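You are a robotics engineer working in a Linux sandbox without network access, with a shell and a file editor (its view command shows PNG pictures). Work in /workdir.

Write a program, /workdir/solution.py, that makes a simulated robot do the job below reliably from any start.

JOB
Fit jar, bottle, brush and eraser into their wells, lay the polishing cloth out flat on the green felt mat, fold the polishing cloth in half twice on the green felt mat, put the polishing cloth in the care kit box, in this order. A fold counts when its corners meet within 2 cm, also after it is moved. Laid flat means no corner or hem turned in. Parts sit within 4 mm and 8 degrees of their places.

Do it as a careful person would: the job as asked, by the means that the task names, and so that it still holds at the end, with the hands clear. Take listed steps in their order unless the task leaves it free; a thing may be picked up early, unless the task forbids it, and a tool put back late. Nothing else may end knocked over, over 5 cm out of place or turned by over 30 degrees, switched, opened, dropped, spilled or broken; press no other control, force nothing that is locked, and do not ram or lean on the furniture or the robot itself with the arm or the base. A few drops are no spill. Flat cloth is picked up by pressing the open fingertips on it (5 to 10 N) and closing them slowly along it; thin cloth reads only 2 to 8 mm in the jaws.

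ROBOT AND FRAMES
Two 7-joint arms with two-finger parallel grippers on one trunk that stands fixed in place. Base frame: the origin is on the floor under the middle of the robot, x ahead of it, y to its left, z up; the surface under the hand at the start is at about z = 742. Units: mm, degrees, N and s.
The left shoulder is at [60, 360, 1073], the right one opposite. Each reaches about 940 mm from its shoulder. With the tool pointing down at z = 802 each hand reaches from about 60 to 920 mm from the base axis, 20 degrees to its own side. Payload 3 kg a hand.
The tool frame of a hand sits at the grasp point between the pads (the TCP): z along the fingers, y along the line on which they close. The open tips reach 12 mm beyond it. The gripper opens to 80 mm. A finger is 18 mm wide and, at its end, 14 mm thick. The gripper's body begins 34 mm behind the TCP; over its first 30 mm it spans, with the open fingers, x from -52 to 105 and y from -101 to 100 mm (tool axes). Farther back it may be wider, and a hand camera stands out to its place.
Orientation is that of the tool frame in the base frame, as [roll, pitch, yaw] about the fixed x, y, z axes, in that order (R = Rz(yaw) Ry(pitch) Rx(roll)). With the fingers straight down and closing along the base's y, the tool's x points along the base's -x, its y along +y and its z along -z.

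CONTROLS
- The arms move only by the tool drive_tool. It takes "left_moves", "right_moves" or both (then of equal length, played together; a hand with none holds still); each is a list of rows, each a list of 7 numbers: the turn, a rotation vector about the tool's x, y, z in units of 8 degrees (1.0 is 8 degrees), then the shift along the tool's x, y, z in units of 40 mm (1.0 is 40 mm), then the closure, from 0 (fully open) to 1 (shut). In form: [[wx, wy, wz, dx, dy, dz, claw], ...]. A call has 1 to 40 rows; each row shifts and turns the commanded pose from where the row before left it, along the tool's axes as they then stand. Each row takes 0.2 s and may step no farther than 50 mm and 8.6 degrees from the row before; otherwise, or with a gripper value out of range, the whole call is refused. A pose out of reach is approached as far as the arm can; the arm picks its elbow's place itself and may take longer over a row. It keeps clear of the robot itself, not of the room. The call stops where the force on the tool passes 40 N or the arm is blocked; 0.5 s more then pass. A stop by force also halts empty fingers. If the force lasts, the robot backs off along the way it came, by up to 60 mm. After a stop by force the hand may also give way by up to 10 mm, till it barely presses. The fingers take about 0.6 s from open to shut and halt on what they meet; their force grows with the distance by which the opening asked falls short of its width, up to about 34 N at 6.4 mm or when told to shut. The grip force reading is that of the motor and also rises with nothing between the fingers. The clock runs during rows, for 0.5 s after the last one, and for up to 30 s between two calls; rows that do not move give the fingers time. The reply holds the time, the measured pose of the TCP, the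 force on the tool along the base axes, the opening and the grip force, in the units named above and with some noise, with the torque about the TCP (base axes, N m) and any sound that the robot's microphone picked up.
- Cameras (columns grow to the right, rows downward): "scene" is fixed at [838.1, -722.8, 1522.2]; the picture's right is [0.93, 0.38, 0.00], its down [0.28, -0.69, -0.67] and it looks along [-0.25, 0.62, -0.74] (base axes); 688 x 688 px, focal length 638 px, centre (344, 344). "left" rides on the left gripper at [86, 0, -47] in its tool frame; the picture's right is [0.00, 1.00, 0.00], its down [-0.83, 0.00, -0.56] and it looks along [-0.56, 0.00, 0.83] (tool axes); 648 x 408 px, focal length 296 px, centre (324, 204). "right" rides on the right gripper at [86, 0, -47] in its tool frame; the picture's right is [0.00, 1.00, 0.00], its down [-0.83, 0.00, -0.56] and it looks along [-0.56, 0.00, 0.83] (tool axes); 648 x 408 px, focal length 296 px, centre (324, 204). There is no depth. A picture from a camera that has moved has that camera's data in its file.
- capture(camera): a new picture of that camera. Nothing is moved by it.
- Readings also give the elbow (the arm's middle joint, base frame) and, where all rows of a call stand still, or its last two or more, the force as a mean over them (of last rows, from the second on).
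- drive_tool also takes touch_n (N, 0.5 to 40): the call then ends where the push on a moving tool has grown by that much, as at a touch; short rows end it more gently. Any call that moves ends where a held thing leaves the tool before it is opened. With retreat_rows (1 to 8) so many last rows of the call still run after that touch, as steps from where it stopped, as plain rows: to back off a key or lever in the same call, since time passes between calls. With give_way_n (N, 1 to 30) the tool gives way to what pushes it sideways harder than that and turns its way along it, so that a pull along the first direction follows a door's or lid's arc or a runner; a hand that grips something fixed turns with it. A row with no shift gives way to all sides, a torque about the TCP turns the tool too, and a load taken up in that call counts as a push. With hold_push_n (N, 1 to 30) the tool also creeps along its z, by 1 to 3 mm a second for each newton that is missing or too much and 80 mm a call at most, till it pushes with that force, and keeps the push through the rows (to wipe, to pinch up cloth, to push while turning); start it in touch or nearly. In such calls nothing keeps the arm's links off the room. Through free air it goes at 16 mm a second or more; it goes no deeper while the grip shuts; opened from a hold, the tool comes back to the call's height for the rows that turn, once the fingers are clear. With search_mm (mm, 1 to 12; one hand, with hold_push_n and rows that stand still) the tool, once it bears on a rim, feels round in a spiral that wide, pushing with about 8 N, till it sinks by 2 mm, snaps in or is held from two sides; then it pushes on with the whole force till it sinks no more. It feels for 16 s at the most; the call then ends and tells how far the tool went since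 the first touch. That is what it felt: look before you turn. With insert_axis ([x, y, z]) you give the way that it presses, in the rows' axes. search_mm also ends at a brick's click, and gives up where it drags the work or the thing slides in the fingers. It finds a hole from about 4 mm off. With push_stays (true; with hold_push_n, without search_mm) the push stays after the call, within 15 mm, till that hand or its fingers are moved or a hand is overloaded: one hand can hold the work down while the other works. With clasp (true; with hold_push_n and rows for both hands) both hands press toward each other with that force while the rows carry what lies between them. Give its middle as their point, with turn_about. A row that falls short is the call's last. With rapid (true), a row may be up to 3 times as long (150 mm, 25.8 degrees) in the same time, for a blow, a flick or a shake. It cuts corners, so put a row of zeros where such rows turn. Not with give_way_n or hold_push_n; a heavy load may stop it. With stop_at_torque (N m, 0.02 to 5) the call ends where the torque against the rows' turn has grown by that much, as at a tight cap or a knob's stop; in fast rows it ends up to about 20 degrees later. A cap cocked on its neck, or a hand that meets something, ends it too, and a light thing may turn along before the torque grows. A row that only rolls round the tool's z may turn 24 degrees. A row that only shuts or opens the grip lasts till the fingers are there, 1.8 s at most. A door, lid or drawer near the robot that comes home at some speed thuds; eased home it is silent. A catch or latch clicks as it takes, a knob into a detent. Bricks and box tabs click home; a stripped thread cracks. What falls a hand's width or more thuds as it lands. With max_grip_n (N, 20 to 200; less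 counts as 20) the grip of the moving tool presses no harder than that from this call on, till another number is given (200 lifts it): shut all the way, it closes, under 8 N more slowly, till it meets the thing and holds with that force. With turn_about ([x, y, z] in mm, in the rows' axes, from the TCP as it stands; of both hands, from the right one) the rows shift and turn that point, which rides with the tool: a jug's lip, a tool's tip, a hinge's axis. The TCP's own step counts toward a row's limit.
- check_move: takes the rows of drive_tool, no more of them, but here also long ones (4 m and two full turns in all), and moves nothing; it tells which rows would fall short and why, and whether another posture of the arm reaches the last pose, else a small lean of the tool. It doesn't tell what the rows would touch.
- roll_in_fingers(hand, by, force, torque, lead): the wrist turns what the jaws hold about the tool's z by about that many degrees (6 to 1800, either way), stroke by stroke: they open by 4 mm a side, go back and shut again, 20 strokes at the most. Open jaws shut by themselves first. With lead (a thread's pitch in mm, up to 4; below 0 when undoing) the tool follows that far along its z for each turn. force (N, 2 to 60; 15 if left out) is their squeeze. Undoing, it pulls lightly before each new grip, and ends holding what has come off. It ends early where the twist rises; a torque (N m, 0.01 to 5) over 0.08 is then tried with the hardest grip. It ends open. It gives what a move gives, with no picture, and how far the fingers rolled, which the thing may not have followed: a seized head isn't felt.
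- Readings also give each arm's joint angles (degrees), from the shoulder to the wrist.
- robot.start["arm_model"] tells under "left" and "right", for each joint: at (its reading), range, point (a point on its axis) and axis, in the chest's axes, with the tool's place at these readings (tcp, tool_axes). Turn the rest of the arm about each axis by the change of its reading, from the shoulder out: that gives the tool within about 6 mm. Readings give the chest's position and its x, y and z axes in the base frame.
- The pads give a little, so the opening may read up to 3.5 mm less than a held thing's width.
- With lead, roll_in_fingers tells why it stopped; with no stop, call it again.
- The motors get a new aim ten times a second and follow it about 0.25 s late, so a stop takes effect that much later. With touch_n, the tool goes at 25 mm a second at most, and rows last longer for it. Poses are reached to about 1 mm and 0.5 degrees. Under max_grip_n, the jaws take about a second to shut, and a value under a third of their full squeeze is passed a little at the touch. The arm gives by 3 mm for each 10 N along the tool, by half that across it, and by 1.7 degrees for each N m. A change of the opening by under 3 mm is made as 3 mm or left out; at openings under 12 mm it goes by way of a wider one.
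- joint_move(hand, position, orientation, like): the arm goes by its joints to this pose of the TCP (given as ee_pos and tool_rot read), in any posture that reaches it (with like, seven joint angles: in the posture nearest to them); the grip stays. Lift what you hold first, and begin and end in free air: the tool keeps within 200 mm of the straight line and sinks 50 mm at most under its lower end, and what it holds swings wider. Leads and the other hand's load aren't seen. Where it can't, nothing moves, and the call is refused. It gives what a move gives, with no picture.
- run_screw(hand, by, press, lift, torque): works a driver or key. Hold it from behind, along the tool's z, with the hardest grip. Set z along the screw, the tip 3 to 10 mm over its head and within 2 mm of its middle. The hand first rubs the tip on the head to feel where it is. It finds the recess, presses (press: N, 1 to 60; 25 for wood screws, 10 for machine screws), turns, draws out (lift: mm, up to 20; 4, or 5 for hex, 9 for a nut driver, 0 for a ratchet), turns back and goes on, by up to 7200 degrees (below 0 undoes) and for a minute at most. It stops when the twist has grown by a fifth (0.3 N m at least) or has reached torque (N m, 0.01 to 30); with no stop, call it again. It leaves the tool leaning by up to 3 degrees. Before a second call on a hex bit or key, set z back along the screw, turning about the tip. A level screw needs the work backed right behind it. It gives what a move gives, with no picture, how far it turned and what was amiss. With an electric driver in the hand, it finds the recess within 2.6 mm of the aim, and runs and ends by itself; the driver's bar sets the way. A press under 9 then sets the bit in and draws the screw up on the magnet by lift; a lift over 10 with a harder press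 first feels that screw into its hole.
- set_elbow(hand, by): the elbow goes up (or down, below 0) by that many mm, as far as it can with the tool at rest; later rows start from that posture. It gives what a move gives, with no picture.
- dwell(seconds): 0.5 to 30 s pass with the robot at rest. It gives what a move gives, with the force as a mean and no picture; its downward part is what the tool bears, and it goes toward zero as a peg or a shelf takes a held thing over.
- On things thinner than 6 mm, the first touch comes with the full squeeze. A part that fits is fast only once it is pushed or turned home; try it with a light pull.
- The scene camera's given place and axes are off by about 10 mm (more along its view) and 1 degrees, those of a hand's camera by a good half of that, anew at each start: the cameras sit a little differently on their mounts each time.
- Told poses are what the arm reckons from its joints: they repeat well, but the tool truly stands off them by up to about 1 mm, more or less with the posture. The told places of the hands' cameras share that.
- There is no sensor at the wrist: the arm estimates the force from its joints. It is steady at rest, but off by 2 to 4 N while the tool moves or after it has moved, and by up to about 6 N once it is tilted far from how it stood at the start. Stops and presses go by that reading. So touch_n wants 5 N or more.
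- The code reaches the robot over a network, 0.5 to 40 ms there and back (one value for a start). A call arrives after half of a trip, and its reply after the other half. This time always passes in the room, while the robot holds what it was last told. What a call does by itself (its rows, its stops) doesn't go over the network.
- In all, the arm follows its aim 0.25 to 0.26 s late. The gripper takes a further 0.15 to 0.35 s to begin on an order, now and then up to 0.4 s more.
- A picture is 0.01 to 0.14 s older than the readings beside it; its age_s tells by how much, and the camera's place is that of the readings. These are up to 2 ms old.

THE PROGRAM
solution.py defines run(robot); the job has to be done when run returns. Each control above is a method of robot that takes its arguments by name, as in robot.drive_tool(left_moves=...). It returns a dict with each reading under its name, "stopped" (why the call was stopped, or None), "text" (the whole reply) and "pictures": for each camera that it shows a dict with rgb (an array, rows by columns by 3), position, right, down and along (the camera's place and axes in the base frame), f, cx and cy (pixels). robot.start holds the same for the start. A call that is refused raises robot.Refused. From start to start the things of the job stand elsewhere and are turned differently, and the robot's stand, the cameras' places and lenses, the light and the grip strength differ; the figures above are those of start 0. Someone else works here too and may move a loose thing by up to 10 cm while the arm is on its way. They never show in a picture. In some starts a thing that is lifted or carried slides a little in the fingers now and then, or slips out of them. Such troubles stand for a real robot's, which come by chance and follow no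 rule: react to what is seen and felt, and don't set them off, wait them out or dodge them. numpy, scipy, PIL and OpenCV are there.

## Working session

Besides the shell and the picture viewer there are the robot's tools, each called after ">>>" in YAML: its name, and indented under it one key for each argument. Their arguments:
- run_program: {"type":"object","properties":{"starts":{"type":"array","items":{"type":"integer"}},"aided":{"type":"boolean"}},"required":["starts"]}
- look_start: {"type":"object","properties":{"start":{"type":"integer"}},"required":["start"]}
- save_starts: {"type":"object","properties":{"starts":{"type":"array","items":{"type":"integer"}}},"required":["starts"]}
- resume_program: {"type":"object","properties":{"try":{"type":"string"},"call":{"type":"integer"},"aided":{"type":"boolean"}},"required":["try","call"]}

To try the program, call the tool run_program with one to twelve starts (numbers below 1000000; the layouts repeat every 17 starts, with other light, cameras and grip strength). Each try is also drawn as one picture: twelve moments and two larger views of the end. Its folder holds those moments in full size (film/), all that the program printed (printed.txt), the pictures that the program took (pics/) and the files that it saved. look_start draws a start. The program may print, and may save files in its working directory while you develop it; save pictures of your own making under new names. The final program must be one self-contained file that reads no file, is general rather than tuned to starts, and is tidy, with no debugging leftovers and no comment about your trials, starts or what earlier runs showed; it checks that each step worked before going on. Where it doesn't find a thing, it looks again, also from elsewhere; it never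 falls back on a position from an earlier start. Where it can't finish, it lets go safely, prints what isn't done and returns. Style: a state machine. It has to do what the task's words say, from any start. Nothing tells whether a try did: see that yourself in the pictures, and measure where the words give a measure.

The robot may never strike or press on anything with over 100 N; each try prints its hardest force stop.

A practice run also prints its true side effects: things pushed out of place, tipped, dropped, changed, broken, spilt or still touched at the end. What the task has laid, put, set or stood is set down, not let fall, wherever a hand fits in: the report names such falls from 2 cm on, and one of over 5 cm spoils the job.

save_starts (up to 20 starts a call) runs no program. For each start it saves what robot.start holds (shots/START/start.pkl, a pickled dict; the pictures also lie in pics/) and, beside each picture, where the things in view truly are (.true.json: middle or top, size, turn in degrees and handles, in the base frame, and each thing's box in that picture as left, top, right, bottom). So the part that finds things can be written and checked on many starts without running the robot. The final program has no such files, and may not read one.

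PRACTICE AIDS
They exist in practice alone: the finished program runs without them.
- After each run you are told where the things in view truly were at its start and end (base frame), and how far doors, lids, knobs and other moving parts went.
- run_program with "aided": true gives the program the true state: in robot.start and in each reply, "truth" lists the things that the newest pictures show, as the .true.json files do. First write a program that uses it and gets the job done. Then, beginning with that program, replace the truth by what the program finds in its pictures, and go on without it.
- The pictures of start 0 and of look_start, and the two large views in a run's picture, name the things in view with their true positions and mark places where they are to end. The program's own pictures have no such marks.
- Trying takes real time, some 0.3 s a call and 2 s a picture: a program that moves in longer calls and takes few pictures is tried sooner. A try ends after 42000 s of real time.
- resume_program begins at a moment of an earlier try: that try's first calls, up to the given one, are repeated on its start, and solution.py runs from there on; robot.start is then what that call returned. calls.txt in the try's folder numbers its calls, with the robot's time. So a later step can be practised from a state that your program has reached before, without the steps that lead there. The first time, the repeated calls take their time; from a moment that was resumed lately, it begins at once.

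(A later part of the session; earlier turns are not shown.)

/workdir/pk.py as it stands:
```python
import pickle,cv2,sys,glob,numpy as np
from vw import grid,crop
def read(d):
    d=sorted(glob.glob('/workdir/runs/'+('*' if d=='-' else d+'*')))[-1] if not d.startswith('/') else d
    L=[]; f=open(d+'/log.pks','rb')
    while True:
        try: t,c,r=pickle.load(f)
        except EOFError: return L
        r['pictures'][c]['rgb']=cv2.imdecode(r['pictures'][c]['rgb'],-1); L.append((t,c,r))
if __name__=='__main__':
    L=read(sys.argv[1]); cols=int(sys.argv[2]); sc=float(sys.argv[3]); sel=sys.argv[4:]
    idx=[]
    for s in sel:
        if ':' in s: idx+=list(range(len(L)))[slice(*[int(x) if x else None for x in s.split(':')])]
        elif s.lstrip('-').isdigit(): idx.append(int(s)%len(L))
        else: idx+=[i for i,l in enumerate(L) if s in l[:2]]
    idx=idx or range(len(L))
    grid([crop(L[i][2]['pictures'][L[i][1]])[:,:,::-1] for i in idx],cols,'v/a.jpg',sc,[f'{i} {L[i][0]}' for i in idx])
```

>>> run_program:
  starts: [161,162,163,164,165,166,167,168,169,170,171,172]
  aided: true

```text
start 161: the program ran to its end; ended at 196 s after 155 calls; force stops 0; side effects: none; picture: runs/093_start161/film.png
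truly, at the start (base frame, mm): shoe cream jar middle [708.0, 9.0, 763.0], turned -91.0 degrees; sole wash bottle middle [650.0, 121.0, 788.0], turned -131.0 degrees; polish brush middle [580.0, 39.0, 760.0], turned 120.0 degrees; suede eraser middle [791.0, -45.0, 758.0], turned 76.0 degrees; polishing cloth middle [785.0, 337.0, 753.0], its own corners [[663.0, 399.0, 744.0], [617.0, 274.0, 743.0], [902.0, 307.0, 743.0], [945.0, 412.0, 750.0]], 39% lying open; green felt mat top [760.0, 35.0, 742.0], turned 90.0 degrees; care kit box top [666.0, -270.0, 746.0], turned -90.0 degrees; care kit box middle [705.0, -270.0, 755.0], turned -90.0 degrees
truly, at the end (base frame, mm): shoe cream jar middle [808.0, -204.0, 771.0], turned -79.0 degrees; sole wash bottle middle [808.0, -261.0, 796.0], turned -130.0 degrees; polish brush middle [701.0, -247.0, 764.0], turned 95.0 degrees; suede eraser middle [791.0, -45.0, 758.0], turned 76.0 degrees; polishing cloth middle [785.0, 337.0, 753.0], its own corners [[663.0, 399.0, 744.0], [617.0, 274.0, 743.0], [902.0, 307.0, 743.0], [945.0, 412.0, 750.0]], 39% lying open; green felt mat top [760.0, 35.0, 742.0], turned 90.0 degrees; care kit box top [666.0, -270.0, 746.0], turned -90.0 degrees; number one cube middle [630.0, 590.0, 754.0], turned -96.0 degrees; harbour style block middle [692.0, 595.0, 754.0], turned -87.0 degrees; dune style block middle [630.0, 680.0, 754.0], turned -90.0 degrees; care kit box middle [705.0, -270.0, 755.0], turned -90.0 degrees; number zero cube middle [692.0, 680.0, 754.0], turned -82.0 degrees
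inspect_part inspect_part inspect_part inspect_part Stopped: no hand can take the brush.
Not done: fit the brush, fit the eraser, lay the cloth flat, fold it once, fold it a second time, put it in the box.

start 162: the program ran to its end; ended at 285 s after 226 calls; force stops 3, the hardest at 52 N; side effects: none; picture: runs/093_start162/film.png
truly, at the start (base frame, mm): shoe cream jar middle [517.0, 17.0, 763.0], turned 84.0 degrees; sole wash bottle middle [618.0, -121.0, 788.0], turned 137.0 degrees; polish brush middle [494.0, -106.0, 760.0], turned -112.0 degrees; suede eraser middle [749.0, -63.0, 758.0], turned -33.0 degrees; polishing cloth middle [725.0, 167.0, 753.0], its own corners [[631.0, 265.0, 744.0], [546.0, 163.0, 743.0], [826.0, 99.0, 743.0], [900.0, 189.0, 748.0]], 39% lying open; green felt mat top [710.0, -115.0, 742.0], turned 90.0 degrees; care kit box top [616.0, -420.0, 746.0], turned -90.0 degrees; care kit box middle [655.0, -420.0, 755.0], turned -90.0 degrees; number one cube middle [580.0, 440.0, 754.0], turned -96.0 degrees; harbour style block middle [642.0, 445.0, 754.0], turned -87.0 degrees
truly, at the end (base frame, mm): shoe cream jar middle [757.0, -354.0, 771.0], turned 84.0 degrees; sole wash bottle middle [758.0, -412.0, 796.0], turned 137.0 degrees; polish brush middle [775.0, -477.0, 768.0], turned -90.0 degrees; suede eraser middle [735.0, -478.0, 766.0], turned -90.0 degrees; polishing cloth middle [577.0, 198.0, 749.0], its own corners [[650.0, 266.0, 743.0], [553.0, 117.0, 772.0], [656.0, 284.0, 747.0], [653.0, 273.0, 745.0]], 28% lying open; green felt mat top [710.0, -115.0, 742.0], turned 90.0 degrees; care kit box top [616.0, -420.0, 746.0], turned -90.0 degrees; number one cube middle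 [580.0, 440.0, 754.0], turned -96.0 degrees; dune style block middle [580.0, 530.0, 754.0], turned -90.0 degrees; harbour style block middle [642.0, 445.0, 754.0], turned -87.0 degrees; number zero cube middle [642.0, 530.0, 754.0], turned -82.0 degrees; care kit box middle [655.0, -420.0, 755.0], turned -90.0 degrees; meadow style block middle [704.0, 530.0, 754.0], turned -88.0 degrees; sale header middle [780.0, 460.0, 781.0], turned -90.0 degrees; header rack middle [780.0, 460.0, 750.0], turned -90.0 degrees
smooth_cloth smooth_cloth centre_cloth fold_once fold_twice VARIANT 162 tilt 0 right depth 35
Not done: fold it a second time, put it in the box.

start 163: the program ran to its end; ended at 287 s after 225 calls; force stops 1, the hardest at 48 N; side effects: none; picture: runs/093_start163/film.png
truly, at the start (base frame, mm): shoe cream jar middle [737.0, -102.0, 763.0], turned 55.0 degrees; sole wash bottle middle [649.0, -152.0, 788.0], turned -33.0 degrees; polish brush middle [583.0, -143.0, 760.0], turned -86.0 degrees; suede eraser middle [587.0, -61.0, 758.0], turned -165.0 degrees; polishing cloth middle [727.0, 243.0, 753.0], its own corners [[623.0, 332.0, 744.0], [550.0, 220.0, 743.0], [834.0, 187.0, 743.0], [899.0, 280.0, 749.0]], 39% lying open; green felt mat top [710.0, -15.0, 742.0], turned 90.0 degrees; care kit box top [616.0, -320.0, 746.0], turned -90.0 degrees; care kit box middle [655.0, -320.0, 755.0], turned -90.0 degrees; number one cube middle [580.0, 540.0, 754.0], turned -96.0 degrees; harbour style block middle [642.0, 545.0, 754.0], turned -87.0 degrees
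truly, at the end (base frame, mm): shoe cream jar middle [757.0, -254.0, 771.0], turned 54.0 degrees; sole wash bottle middle [758.0, -312.0, 796.0], turned -33.0 degrees; polish brush middle [774.0, -378.0, 768.0], turned -90.0 degrees; suede eraser middle [735.0, -378.0, 766.0], turned 90.0 degrees; polishing cloth middle [588.0, 223.0, 747.0], its own corners [[657.0, 286.0, 743.0], [663.0, 282.0, 753.0], [667.0, 292.0, 745.0], [661.0, 293.0, 744.0]], 27% lying open; green felt mat top [710.0, -15.0, 742.0], turned 90.0 degrees; care kit box top [616.0, -320.0, 746.0], turned -90.0 degrees; number one cube middle [580.0, 540.0, 754.0], turned -96.0 degrees; harbour style block middle [642.0, 545.0, 754.0], turned -87.0 degrees; care kit box middle [655.0, -320.0, 755.0], turned -90.0 degrees; sale header middle [780.0, 560.0, 781.0], turned -90.0 degrees
smooth_cloth smooth_cloth centre_cloth fold_once fold_twice VARIANT 163 tilt 20 right depth 35
Not done: fold it a second time, put it in the box.

start 164: the program ran to its end; ended at 299 s after 227 calls; force stops 0; side effects: none; picture: runs/093_start164/film.png
truly, at the start (base frame, mm): shoe cream jar middle [764.0, -85.0, 763.0], turned 102.0 degrees; sole wash bottle middle [612.0, 65.0, 788.0], turned -176.0 degrees; polish brush middle [702.0, -8.0, 760.0], turned -34.0 degrees; suede eraser middle [555.0, 120.0, 758.0], turned -164.0 degrees; polishing cloth middle [719.0, 317.0, 753.0], its own corners [[605.0, 392.0, 744.0], [543.0, 277.0, 743.0], [832.0, 273.0, 743.0], [885.0, 377.0, 748.0]], 39% lying open; green felt mat top [710.0, 35.0, 742.0], turned 90.0 degrees; care kit box top [616.0, -270.0, 746.0], turned -90.0 degrees; care kit box middle [655.0, -270.0, 755.0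], turned -90.0 degrees
truly, at the end (base frame, mm): shoe cream jar middle [757.0, -203.0, 771.0], turned 101.0 degrees; sole wash bottle middle [758.0, -262.0, 796.0], turned -176.0 degrees; polish brush middle [773.0, -328.0, 768.0], turned -90.0 degrees; suede eraser middle [736.0, -328.0, 766.0], turned 90.0 degrees; polishing cloth middle [585.0, 222.0, 747.0], its own corners [[651.0, 283.0, 743.0], [660.0, 284.0, 755.0], [662.0, 291.0, 746.0], [657.0, 291.0, 744.0]], 27% lying open; green felt mat top [710.0, 35.0, 742.0], turned 90.0 degrees; care kit box top [616.0, -270.0, 746.0], turned -90.0 degrees; number one cube middle [580.0, 590.0, 754.0], turned -96.0 degrees; harbour style block middle [642.0, 595.0, 754.0], turned -87.0 degrees; care kit box middle [655.0, -270.0, 755.0], turned -90.0 degrees
smooth_cloth smooth_cloth centre_cloth fold_once fold_twice VARIANT 164 tilt 0 right depth 47
Not done: fold it a second time, put it in the box.

start 165: the program ran to its end; ended at 302 s after 227 calls; force stops 1, the hardest at 48 N; side effects: none; picture: runs/093_start165/film.png
truly, at the start (base frame, mm): shoe cream jar middle [666.0, 25.0, 763.0], turned -87.0 degrees; sole wash bottle middle [520.0, -205.0, 788.0], turned 9.0 degrees; polish brush middle [651.0, -115.0, 760.0], turned 160.0 degrees; suede eraser middle [566.0, -117.0, 758.0], turned -175.0 degrees; polishing cloth middle [714.0, 209.0, 753.0], its own corners [[621.0, 310.0, 744.0], [534.0, 209.0, 743.0], [813.0, 140.0, 743.0], [889.0, 227.0, 749.0]], 39% lying open; green felt mat top [710.0, -65.0, 742.0], turned 90.0 degrees; care kit box top [616.0, -370.0, 746.0], turned -90.0 degrees; care kit box middle [655.0, -370.0, 755.0], turned -90.0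 degrees; number one cube middle [580.0, 490.0, 754.0], turned -96.0 degrees; harbour style block middle [642.0, 495.0, 754.0], turned -87.0 degrees; sale header middle [780.0, 510.0, 781.0], turned -90.0 degrees; header rack middle [780.0, 510.0, 750.0], turned -90.0 degrees
truly, at the end (base frame, mm): shoe cream jar middle [757.0, -304.0, 771.0], turned -74.0 degrees; sole wash bottle middle [758.0, -362.0, 796.0], turned 9.0 degrees; polish brush middle [773.0, -429.0, 768.0], turned -90.0 degrees; suede eraser middle [736.0, -428.0, 766.0], turned 90.0 degrees; polishing cloth middle [589.0, 220.0, 747.0], its own corners [[650.0, 285.0, 743.0], [667.0, 283.0, 752.0], [671.0, 292.0, 746.0], [652.0, 294.0, 745.0]], 29% lying open; green felt mat top [710.0, -65.0, 742.0], turned 90.0 degrees; care kit box top [616.0, -370.0, 746.0], turned -90.0 degrees; number one cube middle [580.0, 490.0, 754.0], turned -96.0 degrees; dune style block middle [580.0, 580.0, 754.0], turned -90.0 degrees; harbour style block middle [642.0, 495.0, 754.0], turned -87.0 degrees; number zero cube middle [642.0, 580.0, 754.0], turned -82.0 degrees; care kit box middle [655.0, -370.0, 755.0], turned -90.0 degrees; meadow style block middle [704.0, 580.0, 754.0], turned -88.0 degrees; sale header middle [780.0, 510.0, 781.0], turned -90.0 degrees; header rack middle [780.0, 510.0, 750.0], turned -90.0 degrees
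inspect_part smooth_cloth smooth_cloth centre_cloth fold_once fold_twice VARIANT 165 tilt 20 right depth 47
Not done: fold it a second time, put it in the box.

start 166: the program ran to its end; ended at 269 s after 203 calls; force stops 0; side effects: none; picture: runs/093_start166/film.png
truly, at the start (base frame, mm): shoe cream jar middle [706.0, 69.0, 763.0], turned 170.0 degrees; sole wash bottle middle [784.0, -78.0, 788.0], turned -11.0 degrees; polish brush middle [726.0, -147.0, 760.0], turned -179.0 degrees; suede eraser middle [636.0, 81.0, 758.0], turned 128.0 degrees; polishing cloth middle [753.0, 277.0, 753.0], its own corners [[628.0, 332.0, 744.0], [587.0, 206.0, 743.0], [872.0, 253.0, 743.0], [907.0, 364.0, 749.0]], 39% lying open; green felt mat top [760.0, -15.0, 742.0], turned 90.0 degrees; care kit box top [666.0, -320.0, 746.0], turned -90.0 degrees; care kit box middle [705.0, -320.0, 755.0], turned -90.0 degrees; number one cube middle [630.0, 540.0, 754.0], turned -96.0 degrees; harbour style block middle [692.0, 545.0, 754.0], turned -87.0 degrees
truly, at the end (base frame, mm): shoe cream jar middle [807.0, -255.0, 771.0], turned 170.0 degrees; sole wash bottle middle [808.0, -312.0, 796.0], turned -11.0 degrees; polish brush middle [823.0, -377.0, 768.0], turned -91.0 degrees; suede eraser middle [786.0, -378.0, 766.0], turned 90.0 degrees; polishing cloth middle [643.0, 152.0, 750.0], its own corners [[704.0, 243.0, 743.0], [714.0, 85.0, 759.0], [723.0, 111.0, 766.0], [702.0, 253.0, 744.0]], 27% lying open; green felt mat top [760.0, -15.0, 742.0], turned 90.0 degrees; care kit box top [666.0, -320.0, 746.0], turned -90.0 degrees; number one cube middle [630.0, 540.0, 754.0], turned -96.0 degrees; dune style block middle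 [630.0, 630.0, 754.0], turned -90.0 degrees; harbour style block middle [692.0, 545.0, 754.0], turned -87.0 degrees; number zero cube middle [692.0, 630.0, 754.0], turned -82.0 degrees; care kit box middle [705.0, -320.0, 755.0], turned -90.0 degrees
smooth_cloth smooth_cloth centre_cloth fold_once fold_twice VARIANT 166 tilt 0 right depth 35
Not done: fold it a second time, put it in the box.

start 167: the program ran to its end; ended at 79 s after 114 calls; force stops 0; side effects: none; picture: runs/093_start167/film.png
truly, at the start (base frame, mm): shoe cream jar middle [715.0, -62.0, 763.0], turned 164.0 degrees; sole wash bottle middle [607.0, -32.0, 788.0], turned -163.0 degrees; polish brush middle [508.0, -128.0, 760.0], turned 117.0 degrees; suede eraser middle [784.0, -142.0, 758.0], turned -76.0 degrees; polishing cloth middle [694.0, 143.0, 753.0], its own corners [[587.0, 227.0, 744.0], [517.0, 114.0, 743.0], [805.0, 93.0, 743.0], [864.0, 192.0, 750.0]], 39% lying open; green felt mat top [710.0, -115.0, 742.0], turned 90.0 degrees; care kit box top [616.0, -420.0, 746.0], turned -90.0 degrees; care kit box middle [655.0, -420.0, 755.0], turned -90.0 degrees; number one cube middle [580.0, 440.0, 754.0], turned -96.0 degrees; harbour style block middle [642.0, 445.0, 754.0], turned -87.0 degrees; sale header middle [780.0, 460.0, 781.0], turned -90.0 degrees; header rack middle [780.0, 460.0, 750.0], turned -90.0 degrees
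truly, at the end (base frame, mm): shoe cream jar middle [715.0, -62.0, 763.0], turned 164.0 degrees; sole wash bottle middle [607.0, -32.0, 788.0], turned -163.0 degrees; polish brush middle [508.0, -128.0, 760.0], turned 117.0 degrees; suede eraser middle [784.0, -142.0, 758.0], turned -76.0 degrees; polishing cloth middle [694.0, 143.0, 753.0], its own corners [[587.0, 227.0, 744.0], [517.0, 114.0, 743.0], [805.0, 93.0, 743.0], [864.0, 192.0, 750.0]], 39% lying open; green felt mat top [710.0, -115.0, 742.0], turned 90.0 degrees; care kit box top [616.0, -420.0, 746.0], turned -90.0 degrees; number one cube middle [580.0, 440.0, 754.0], turned -96.0 degrees; dune style block middle [580.0, 530.0, 754.0], turned -90.0 degrees; harbour style block middle [642.0, 445.0, 754.0], turned -87.0 degrees; number zero cube middle [642.0, 530.0, 754.0], turned -82.0 degrees; care kit box middle [655.0, -420.0, 755.0], turned -90.0 degrees; meadow style block middle [704.0, 530.0, 754.0], turned -88.0 degrees; sale header middle [780.0, 460.0, 781.0], turned -90.0 degrees; header rack middle [780.0, 460.0, 750.0], turned -90.0 degrees
Stopped: survey does not succeed.
Not done: fit the jar, fit the bottle, fit the brush, fit the eraser, lay the cloth flat, fold it once, fold it a second time, put it in the box.

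start 168: the program ran to its end; ended at 294 s after 220 calls; force stops 1, the hardest at 52 N; side effects: none; picture: runs/093_start168/film.png
truly, at the start (base frame, mm): shoe cream jar middle [718.0, -70.0, 763.0], turned -51.0 degrees; sole wash bottle middle [577.0, 77.0, 788.0], turned -21.0 degrees; polish brush middle [578.0, -12.0, 760.0], turned -5.0 degrees; suede eraser middle [709.0, 53.0, 758.0], turned -177.0 degrees; polishing cloth middle [725.0, 266.0, 753.0], its own corners [[624.0, 358.0, 744.0], [546.0, 250.0, 743.0], [830.0, 207.0, 743.0], [899.0, 296.0, 750.0]], 39% lying open; green felt mat top [710.0, 35.0, 742.0], turned 90.0 degrees; care kit box top [616.0, -270.0, 746.0], turned -90.0 degrees; care kit box middle [655.0, -270.0, 755.0], turned -90.0 degrees; number one cube middle [580.0, 590.0, 754.0], turned -96.0 degrees; harbour style block middle [642.0, 595.0, 754.0], turned -87.0 degrees
truly, at the end (base frame, mm): shoe cream jar middle [757.0, -204.0, 771.0], turned -40.0 degrees; sole wash bottle middle [758.0, -262.0, 796.0], turned -21.0 degrees; polish brush middle [773.0, -328.0, 768.0], turned 90.0 degrees; suede eraser middle [736.0, -328.0, 766.0], turned 90.0 degrees; polishing cloth middle [593.0, 216.0, 748.0], its own corners [[667.0, 264.0, 743.0], [651.0, 193.0, 751.0], [684.0, 250.0, 749.0], [673.0, 270.0, 744.0]], 24% lying open; green felt mat top [710.0, 35.0, 742.0], turned 90.0 degrees; care kit box top [616.0, -270.0, 746.0], turned -90.0 degrees; care kit box middle [655.0, -270.0, 755.0], turned -90.0 degrees
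inspect_part smooth_cloth smooth_cloth centre_cloth fold_once fold_twice VARIANT 168 tilt 0 right depth 47
Not done: fold it a second time, put it in the box.

start 169: the program ran to its end; ended at 320 s after 238 calls; force stops 0; side effects: none; picture: runs/093_start169/film.png
truly, at the start (base frame, mm): shoe cream jar middle [576.0, -161.0, 763.0], turned -24.0 degrees; sole wash bottle middle [564.0, -26.0, 788.0], turned 89.0 degrees; polish brush middle [755.0, -20.0, 760.0], turned 97.0 degrees; suede eraser middle [730.0, -127.0, 758.0], turned -45.0 degrees; polishing cloth middle [741.0, 130.0, 753.0], its own corners [[636.0, 217.0, 744.0], [563.0, 106.0, 743.0], [849.0, 75.0, 743.0], [914.0, 169.0, 750.0]], 39% lying open; green felt mat top [710.0, -65.0, 742.0], turned 90.0 degrees; care kit box top [616.0, -370.0, 746.0], turned -90.0 degrees; care kit box middle [655.0, -370.0, 755.0], turned -90.0 degrees; harbour style block middle [642.0, 495.0, 754.0], turned -87.0 degrees; number one cube middle [580.0, 490.0, 754.0], turned -96.0 degrees; sale header middle [780.0, 510.0, 781.0], turned -90.0 degrees; header rack middle [780.0, 510.0, 750.0], turned -90.0 degrees
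truly, at the end (base frame, mm): shoe cream jar middle [756.0, -305.0, 771.0], turned -27.0 degrees; sole wash bottle middle [757.0, -362.0, 796.0], turned 89.0 degrees; polish brush middle [774.0, -427.0, 768.0], turned 90.0 degrees; suede eraser middle [736.0, -428.0, 766.0], turned -90.0 degrees; polishing cloth middle [589.0, 226.0, 747.0], its own corners [[658.0, 289.0, 743.0], [663.0, 290.0, 751.0], [663.0, 297.0, 746.0], [664.0, 296.0, 744.0]], 26% lying open; green felt mat top [710.0, -65.0, 742.0], turned 90.0 degrees; care kit box top [616.0, -370.0, 746.0], turned -90.0 degrees; number one cube middle [580.0, 490.0, 754.0], turned -96.0 degrees; dune style block middle [580.0, 580.0, 754.0], turned -90.0 degrees; harbour style block middle [642.0, 495.0, 754.0], turned -87.0 degrees; number zero cube middle [642.0, 580.0, 754.0], turned -82.0 degrees; care kit box middle [655.0, -370.0, 755.0], turned -90.0 degrees; meadow style block middle [704.0, 580.0, 754.0], turned -88.0 degrees; sale header middle [780.0, 510.0, 781.0], turned -90.0 degrees; header rack middle [780.0, 510.0, 750.0], turned -90.0 degrees
inspect_part smooth_cloth smooth_cloth centre_cloth fold_once fold_twice VARIANT 169 tilt 20 right depth 47
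Not done: fold it a second time, put it in the box.

start 170: the program ran to its end; ended at 445 s after 338 calls; force stops 0; side effects: none; picture: runs/093_start170/film.png
truly, at the start (base frame, mm): shoe cream jar middle [779.0, 176.0, 763.0], turned 117.0 degrees; sole wash bottle middle [700.0, -105.0, 788.0], turned -44.0 degrees; polish brush middle [730.0, 13.0, 760.0], turned -164.0 degrees; suede eraser middle [550.0, 39.0, 758.0], turned -73.0 degrees; polishing cloth middle [722.0, 338.0, 753.0], its own corners [[606.0, 411.0, 744.0], [550.0, 291.0, 743.0], [836.0, 298.0, 743.0], [887.0, 401.0, 749.0]], 40% lying open; green felt mat top [710.0, 35.0, 742.0], turned 90.0 degrees; care kit box top [616.0, -270.0, 746.0], turned -90.0 degrees; care kit box middle [655.0, -270.0, 755.0], turned -90.0 degrees; harbour style block middle [642.0, 595.0, 754.0], turned -87.0 degrees
truly, at the end (base frame, mm): shoe cream jar middle [757.0, -205.0, 771.0], turned 85.0 degrees; sole wash bottle middle [757.0, -263.0, 796.0], turned -44.0 degrees; polish brush middle [772.0, -327.0, 768.0], turned -90.0 degrees; suede eraser middle [735.0, -329.0, 766.0], turned -90.0 degrees; polishing cloth middle [594.0, 221.0, 747.0], its own corners [[660.0, 281.0, 743.0], [663.0, 257.0, 774.0], [645.0, 247.0, 752.0], [664.0, 286.0, 744.0]], 27% lying open; green felt mat top [710.0, 35.0, 742.0], turned 90.0 degrees; care kit box top [616.0, -270.0, 746.0], turned -90.0 degrees; number one cube middle [580.0, 590.0, 754.0], turned -96.0 degrees; harbour style block middle [642.0, 595.0, 754.0], turned -87.0 degrees; dune style block middle [580.0, 680.0, 754.0], turned -90.0 degrees; care kit box middle [655.0, -270.0, 755.0], turned -90.0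 degrees; number zero cube middle [642.0, 680.0, 754.0], turned -82.0 degrees
inspect_part stand_part inspect_part inspect_part inspect_part inspect_part stand_part inspect_part smooth_cloth smooth_cloth centre_cloth fold_once fold_twice VARIANT 170 tilt 0 right depth 35
Not done: fold it a second time, put it in the box.

start 171: the program ran to its end; ended at 345 s after 266 calls; force stops 0; side effects: none; picture: runs/093_start171/film.png
truly, at the start (base frame, mm): shoe cream jar middle [771.0, 137.0, 763.0], turned 8.0 degrees; sole wash bottle middle [644.0, 92.0, 788.0], turned 176.0 degrees; polish brush middle [727.0, -64.0, 760.0], turned -42.0 degrees; suede eraser middle [636.0, -26.0, 758.0], turned 113.0 degrees; polishing cloth middle [732.0, 288.0, 753.0], its own corners [[635.0, 385.0, 744.0], [553.0, 281.0, 743.0], [834.0, 223.0, 743.0], [907.0, 314.0, 749.0]], 39% lying open; green felt mat top [710.0, 35.0, 742.0], turned 90.0 degrees; care kit box top [616.0, -270.0, 746.0], turned -90.0 degrees; care kit box middle [655.0, -270.0, 755.0], turned -90.0 degrees; number one cube middle [580.0, 590.0, 754.0], turned -96.0 degrees; harbour style block middle [642.0, 595.0, 754.0], turned -87.0 degrees
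truly, at the end (base frame, mm): shoe cream jar middle [757.0, -205.0, 771.0], turned -4.0 degrees; sole wash bottle middle [758.0, -262.0, 796.0], turned 175.0 degrees; polish brush middle [775.0, -329.0, 768.0], turned 90.0 degrees; suede eraser middle [736.0, -328.0, 766.0], turned 90.0 degrees; polishing cloth middle [586.0, 199.0, 748.0], its own corners [[653.0, 261.0, 743.0], [652.0, 254.0, 764.0], [660.0, 272.0, 746.0], [659.0, 269.0, 744.0]], 27% lying open; green felt mat top [710.0, 35.0, 742.0], turned 90.0 degrees; number one cube middle [580.0, 590.0, 754.0], turned -96.0 degrees; harbour style block middle [642.0, 595.0, 754.0], turned -87.0 degrees; sale header middle [780.0, 610.0, 781.0], turned -90.0 degrees
stand_part inspect_part inspect_part smooth_cloth smooth_cloth centre_cloth fold_once fold_twice VARIANT 171 tilt 20 right depth 35
Stopped: row 1 steps farther than a row can; nothing moved.
Not done: fold it a second time, put it in the box.

start 172: the program ran to its end; ended at 294 s after 226 calls; force stops 0; side effects: none; picture: runs/093_start172/film.png
truly, at the start (base frame, mm): shoe cream jar middle [651.0, -90.0, 763.0], turned 116.0 degrees; sole wash bottle middle [700.0, 81.0, 788.0], turned -176.0 degrees; polish brush middle [536.0, -148.0, 760.0], turned -88.0 degrees; suede eraser middle [670.0, -206.0, 758.0], turned -46.0 degrees; polishing cloth middle [694.0, 240.0, 753.0], its own corners [[586.0, 324.0, 744.0], [517.0, 210.0, 743.0], [804.0, 189.0, 743.0], [865.0, 286.0, 746.0]], 40% lying open; green felt mat top [710.0, -65.0, 742.0], turned 90.0 degrees; care kit box top [616.0, -370.0, 746.0], turned -90.0 degrees; care kit box middle [655.0, -370.0, 755.0], turned -90.0 degrees; number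 one cube middle [580.0, 490.0, 754.0], turned -96.0 degrees; harbour style block middle [642.0, 495.0, 754.0], turned -87.0 degrees; sale header middle [780.0, 510.0, 781.0], turned -90.0 degrees; header rack middle [780.0, 510.0, 750.0], turned -90.0 degrees; number zero cube middle [642.0, 580.0, 754.0], turned -82.0 degrees; dune style block middle [580.0, 580.0, 754.0], turned -90.0 degrees; meadow style block middle [704.0, 580.0, 754.0], turned -88.0 degrees
truly, at the end (base frame, mm): shoe cream jar middle [757.0, -304.0, 771.0], turned 116.0 degrees; sole wash bottle middle [758.0, -362.0, 796.0], turned -175.0 degrees; polish brush middle [773.0, -428.0, 768.0], turned -90.0 degrees; suede eraser middle [735.0, -427.0, 766.0], turned 90.0 degrees; polishing cloth middle [589.0, 233.0, 747.0], its own corners [[657.0, 304.0, 743.0], [656.0, 299.0, 751.0], [656.0, 309.0, 746.0], [659.0, 312.0, 744.0]], 26% lying open; green felt mat top [710.0, -65.0, 742.0], turned 90.0 degrees; care kit box top [616.0, -370.0, 746.0], turned -90.0 degrees; number one cube middle [580.0, 490.0, 754.0], turned -96.0 degrees; dune style block middle [580.0, 580.0, 754.0], turned -90.0 degrees; harbour style block middle [642.0, 495.0, 754.0], turned -87.0 degrees; number zero cube middle [642.0, 580.0, 754.0], turned -82.0 degrees; care kit box middle [655.0, -370.0, 755.0], turned -90.0 degrees; meadow style block middle [704.0, 580.0, 754.0], turned -88.0 degrees; sale header middle [780.0, 510.0, 781.0], turned -90.0 degrees; header rack middle [780.0, 510.0, 750.0], turned -90.0 degrees
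smooth_cloth smooth_cloth centre_cloth fold_once fold_twice VARIANT 172 tilt 0 right depth 47
Not done: fold it a second time, put it in the box.
```

```bash
cd /workdir && cat at.py zs.py pt.py; for r in runs/093_*; do echo $r; grep -h "VARIANT" $r/printed.txt | sed 's/.*VARIANT/V/'; grep -h "   @ " $r/trace.txt | grep -v "Dpress\|Dgath\|risen\| pat" | cut -c1-170; done
```

```text
# python3 at.py RUN [from_state]: the '@' lines and resting cloth from a state on
import sys,glob,re,numpy as np
def spread(C): return max(round(float(np.linalg.norm(np.subtract(C[i],C[j])))) for i in range(4) for j in range(4))
frm=sys.argv[2] if len(sys.argv)>2 else 'line_up_strip'
for d in sorted(glob.glob('/workdir/runs/'+sys.argv[1]+'*'),key=lambda d:int(d.split('start')[-1])):
    print(d.split('/')[-1],*[l for l in open(d+'/printed.txt').read().split('\n') if 'VARIANT' in l]); st=''; on=False; cur=None
    for l in open(d+'/trace.txt'):
        if l.startswith('=='): st=l.split()[1]; on|=st==frm
        m=re.match(r'\s+truth polishing cloth (\[\[.*\]\])(.*)',l)
        if m: cur=np.array(eval(m[1])),m[2]
        if not on: continue
        f=lambda C:' '.join('%d,%d,%d'%(p[0],p[1],p[2]-742) for p in C)
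        if l.startswith('   @'): print('     ',l.split()[1],f(cur[0]),'M%d'%spread(cur[0]),l[l.find(' o '):].strip().replace(' ',''))
        if '> cloth share' in l: print('  ',st[:8],f(cur[0]),'MAX %d'%spread(cur[0]) if spread(cur[0])<200 else '')
# python3 zs.py cam tag,tag run[:prefix]...: zoomed finger views
import sys,cv2
from pk import read
from vw import grid
ims=[];lab=[]; tags=sys.argv[2].split(',')
for r in sys.argv[3:]:
    r,_,p=r.partition(':'); L=read(r)
    for t in tags:
        m=[x for x in L if x[0] in(p+t,t) and x[1]==sys.argv[1]]
        im=m[0][2]['pictures'][sys.argv[1]]['rgb'][:,:,::-1][208:408,174:474] if m else L[0][2]['pictures'][L[0][1]]['rgb'][:200,:300]*0
        ims.append(cv2.resize(im,None,fx=1.6,fy=1.6,interpolation=cv2.INTER_CUBIC)); lab.append(r[-3:]+' '+p+t)
grid(ims,len(tags),'v/a.jpg',1,lab)
# python3 pt.py COLS SCALE state tag:cam,tag:cam run run ...
import sys
from pk import read
from vw import grid
ims=[];lab=[]
for r in sys.argv[4:]:
    L=read(r)
    for w in sys.argv[3].split(','):
        t,c,*n=w.split(':'); m=[i for i,x in enumerate(L) if x[0]==t and x[1][0]==c]
        if not m: continue
        i=m[int(n[0]) if n else -1]; im=L[i][2]['pictures'][L[i][1]]['rgb'][:,:,::-1]
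        if c=='s':
            import cv2; im=cv2.resize(im[180:490,60:552],(648,408))
        ims.append(im); lab.append(f'{r} {i} {t}')
grid(ims,int(sys.argv[1]),'v/a.jpg',float(sys.argv[2]),lab)
runs/093_start161
runs/093_start162
V 162 tilt 0 right depth 35
   @ Dlift [[652, 257, 743], [646, -34, 744], [654, 13, 778], [654, 264, 744]] 795.0 o [2.5, 2.5] [652, 13, 792]
   @ over [[651, 261, 743], [553, 114, 778], [655, 225, 752], [653, 268, 744]] 783.0 o [2.5, 2.5] [654, 226, 766]
   @ open [[651, 261, 743], [554, 110, 770], [660, 262, 760], [654, 268, 744]] 785.0 o [50.5] [654, 246, 767]
   @ spread [[650, 266, 743], [554, 114, 776], [659, 280, 745], [652, 274, 744]] 776.0 o [70.2] [654, 233, 760]
   @ after [[650, 266, 743], [553, 117, 772], [656, 284, 747], [653, 273, 745]] 779.0 o [70.2, 70.0] [655, 233, 804]
runs/093_start163
V 163 tilt 20 right depth 35
   @ Dlift [[658, 259, 743], [657, 8, 777], [661, 8, 799], [662, 266, 744]] 802.0 o [15.0, 2.9] [651, 15, 791]
   @ over [[658, 261, 743], [651, 210, 759], [662, 228, 782], [662, 267, 744]] 782.0 o [15.0, 2.9] [652, 231, 772]
   @ open [[658, 261, 743], [651, 222, 767], [662, 253, 777], [662, 267, 744]] 777.0 o [29.1] [652, 242, 774]
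   @ spread [[656, 286, 743], [660, 284, 745], [665, 294, 743], [660, 293, 743]] 764.0 o [70.1] [653, 233, 760]
   @ after [[657, 286, 743], [663, 282, 753], [667, 292, 745], [661, 293, 744]] 766.0 o [70.1, 70.1] [652, 234, 804]
runs/093_start164
V 164 tilt 0 right depth 47
   @ Dlift [[651, 258, 743], [659, 13, 778], [661, 12, 783], [657, 266, 744]] 801.0 o [7.9, 13.7] [651, 15, 792]
   @ over [[650, 262, 743], [657, 224, 753], [659, 224, 758], [655, 270, 744]] 774.0 o [7.9, 13.7] [649, 226, 766]
   @ open [[650, 262, 743], [657, 261, 758], [659, 270, 757], [655, 270, 744]] 768.0 o [49.9] [650, 247, 766]
   @ spread [[650, 284, 743], [658, 288, 745], [660, 293, 743], [655, 291, 743]] 762.0 o [69.6] [650, 233, 760]
   @ after [[651, 283, 743], [660, 284, 755], [662, 291, 746], [657, 291, 744]] 764.0 o [70.1, 70.1] [650, 235, 804]
runs/093_start165
V 165 tilt 20 right depth 47
   @ Dlift [[652, 260, 743], [638, 5, 766], [666, 13, 777], [653, 268, 744]] 800.0 o [3.6, 5.4] [653, 14, 792]
   @ over [[650, 266, 743], [640, 211, 751], [667, 224, 759], [651, 274, 744]] 781.0 o [3.6, 5.4] [655, 229, 772]
   @ open [[649, 269, 743], [655, 250, 772], [667, 268, 766], [650, 278, 744]] 772.0 o [49.6] [655, 250, 777]
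   @ spread [[649, 285, 743], [663, 286, 744], [668, 293, 743], [650, 294, 744]] 765.0 o [69.6] [654, 231, 760]
   @ after [[650, 285, 743], [667, 283, 752], [671, 292, 746], [652, 294, 745]] 766.0 o [69.8, 70.2] [655, 233, 804]
runs/093_start166
V 166 tilt 0 right depth 35
   @ Dlift [[717, 242, 743], [693, -12, 766], [713, -2, 798], [720, 252, 743]] 804.0 o [3.0, 2.2] [702, 0, 792]
   @ over [[718, 241, 743], [701, 114, 792], [721, 123, 824], [721, 250, 743]] 834.0 o [3.0, 2.2] [710, 125, 818]
   @ open [[718, 241, 743], [710, 89, 762], [726, 114, 765], [721, 250, 743]] 777.0 o [49.8] [710, 146, 817]
   @ spread [[704, 243, 743], [714, 85, 760], [722, 111, 767], [702, 253, 744]] 794.0 o [69.6] [716, 216, 763]
   @ after [[704, 243, 743], [714, 85, 759], [723, 111, 766], [702, 253, 744]] 790.0 o [69.6, 69.9] [716, 216, 777]
runs/093_start167
runs/093_start168
V 168 tilt 0 right depth 47
   @ Dlift [[664, 253, 743], [667, 3, 777], [667, 2, 782], [670, 261, 743]] 807.0 o [5.8, 3.2] [658, 4, 792]
   @ over [[656, 263, 743], [672, 215, 752], [672, 214, 756], [660, 271, 744]] 785.0 o [5.8, 3.2] [663, 215, 766]
   @ open [[657, 266, 743], [666, 215, 765], [678, 248, 764], [662, 273, 743]] 781.0 o [50.4] [664, 236, 766]
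   @ spread [[666, 264, 743], [649, 192, 755], [684, 253, 743], [672, 271, 743]] 766.0 o [69.5] [663, 222, 759]
   @ after [[667, 264, 743], [651, 193, 751], [684, 250, 749], [673, 270, 744]] 773.0 o [69.5, 69.8] [663, 223, 803]
runs/093_start169
V 169 tilt 20 right depth 47
   @ Dlift [[657, 260, 743], [657, 11, 778], [658, 10, 783], [662, 268, 743]] 802.0 o [6.5, 3.5] [651, 13, 792]
   @ over [[659, 261, 743], [659, 223, 759], [660, 225, 765], [665, 268, 744]] 783.0 o [6.2, 3.5] [653, 230, 772]
   @ open [[660, 261, 743], [662, 256, 761], [664, 268, 754], [665, 269, 744]] 774.0 o [50.2] [654, 250, 777]
   @ spread [[656, 290, 743], [660, 293, 746], [660, 298, 745], [661, 297, 744]] 763.0 o [69.5] [654, 232, 760]
   @ after [[658, 289, 743], [663, 290, 751], [663, 297, 746], [664, 296, 744]] 765.0 o [69.5, 70.5] [654, 234, 804]
runs/093_start170
V 170 tilt 0 right depth 35
   @ Dlift [[662, 246, 743], [654, 3, 776], [664, -1, 814], [668, 251, 744]] 814.0 o [3.2, 2.6] [656, 4, 791]
   @ over [[657, 264, 743], [658, 215, 751], [666, 213, 787], [661, 270, 744]] 787.0 o [3.2, 2.9] [660, 216, 765]
   @ open [[662, 266, 743], [654, 215, 750], [659, 270, 779], [666, 271, 744]] 779.0 o [49.9] [662, 237, 765]
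   @ spread [[659, 281, 743], [659, 245, 780], [649, 243, 747], [662, 287, 744]] 781.0 o [69.4] [661, 222, 760]
   @ after [[660, 281, 743], [663, 257, 774], [645, 247, 752], [664, 286, 744]] 774.0 o [69.8, 70.1] [661, 224, 803]
runs/093_start171
V 171 tilt 20 right depth 35
   @ Dlift [[652, 258, 743], [655, 13, 777], [660, 13, 783], [657, 267, 743]] 800.0 o [5.3, 3.4] [652, 15, 792]
   @ over [[653, 260, 743], [656, 222, 757], [660, 225, 764], [659, 268, 744]] 780.0 o [4.9, 3.8] [652, 229, 772]
   @ open [[653, 261, 743], [646, 236, 778], [648, 235, 781], [659, 269, 744]] 784.0 o [28.9] [652, 240, 775]
runs/093_start172
V 172 tilt 0 right depth 47
   @ Dlift [[655, 260, 743], [658, 13, 775], [661, 12, 781], [657, 269, 743]] 799.0 o [5.8, 3.9] [652, 14, 790]
   @ over [[664, 267, 743], [659, 223, 751], [662, 223, 756], [668, 274, 744]] 778.0 o [5.8, 4.1] [652, 226, 765]
   @ open [[666, 270, 743], [654, 253, 765], [664, 269, 760], [670, 277, 744]] 782.0 o [49.9] [653, 246, 765]
   @ spread [[657, 305, 743], [649, 303, 751], [656, 310, 749], [658, 313, 745]] 765.0 o [69.7] [654, 232, 760]
   @ after [[657, 304, 743], [656, 299, 751], [656, 309, 746], [659, 312, 744]] 766.0 o [69.9, 70.4] [653, 233, 803]
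```

```bash
cd /workdir && python3 pt.py 5 0.6 Dlift:l,over:l,open:l,risen:l,after:l 093_start164 093_start165 093_start168 093_start169 093_start172 093_start170
```

```text
(no output)
```

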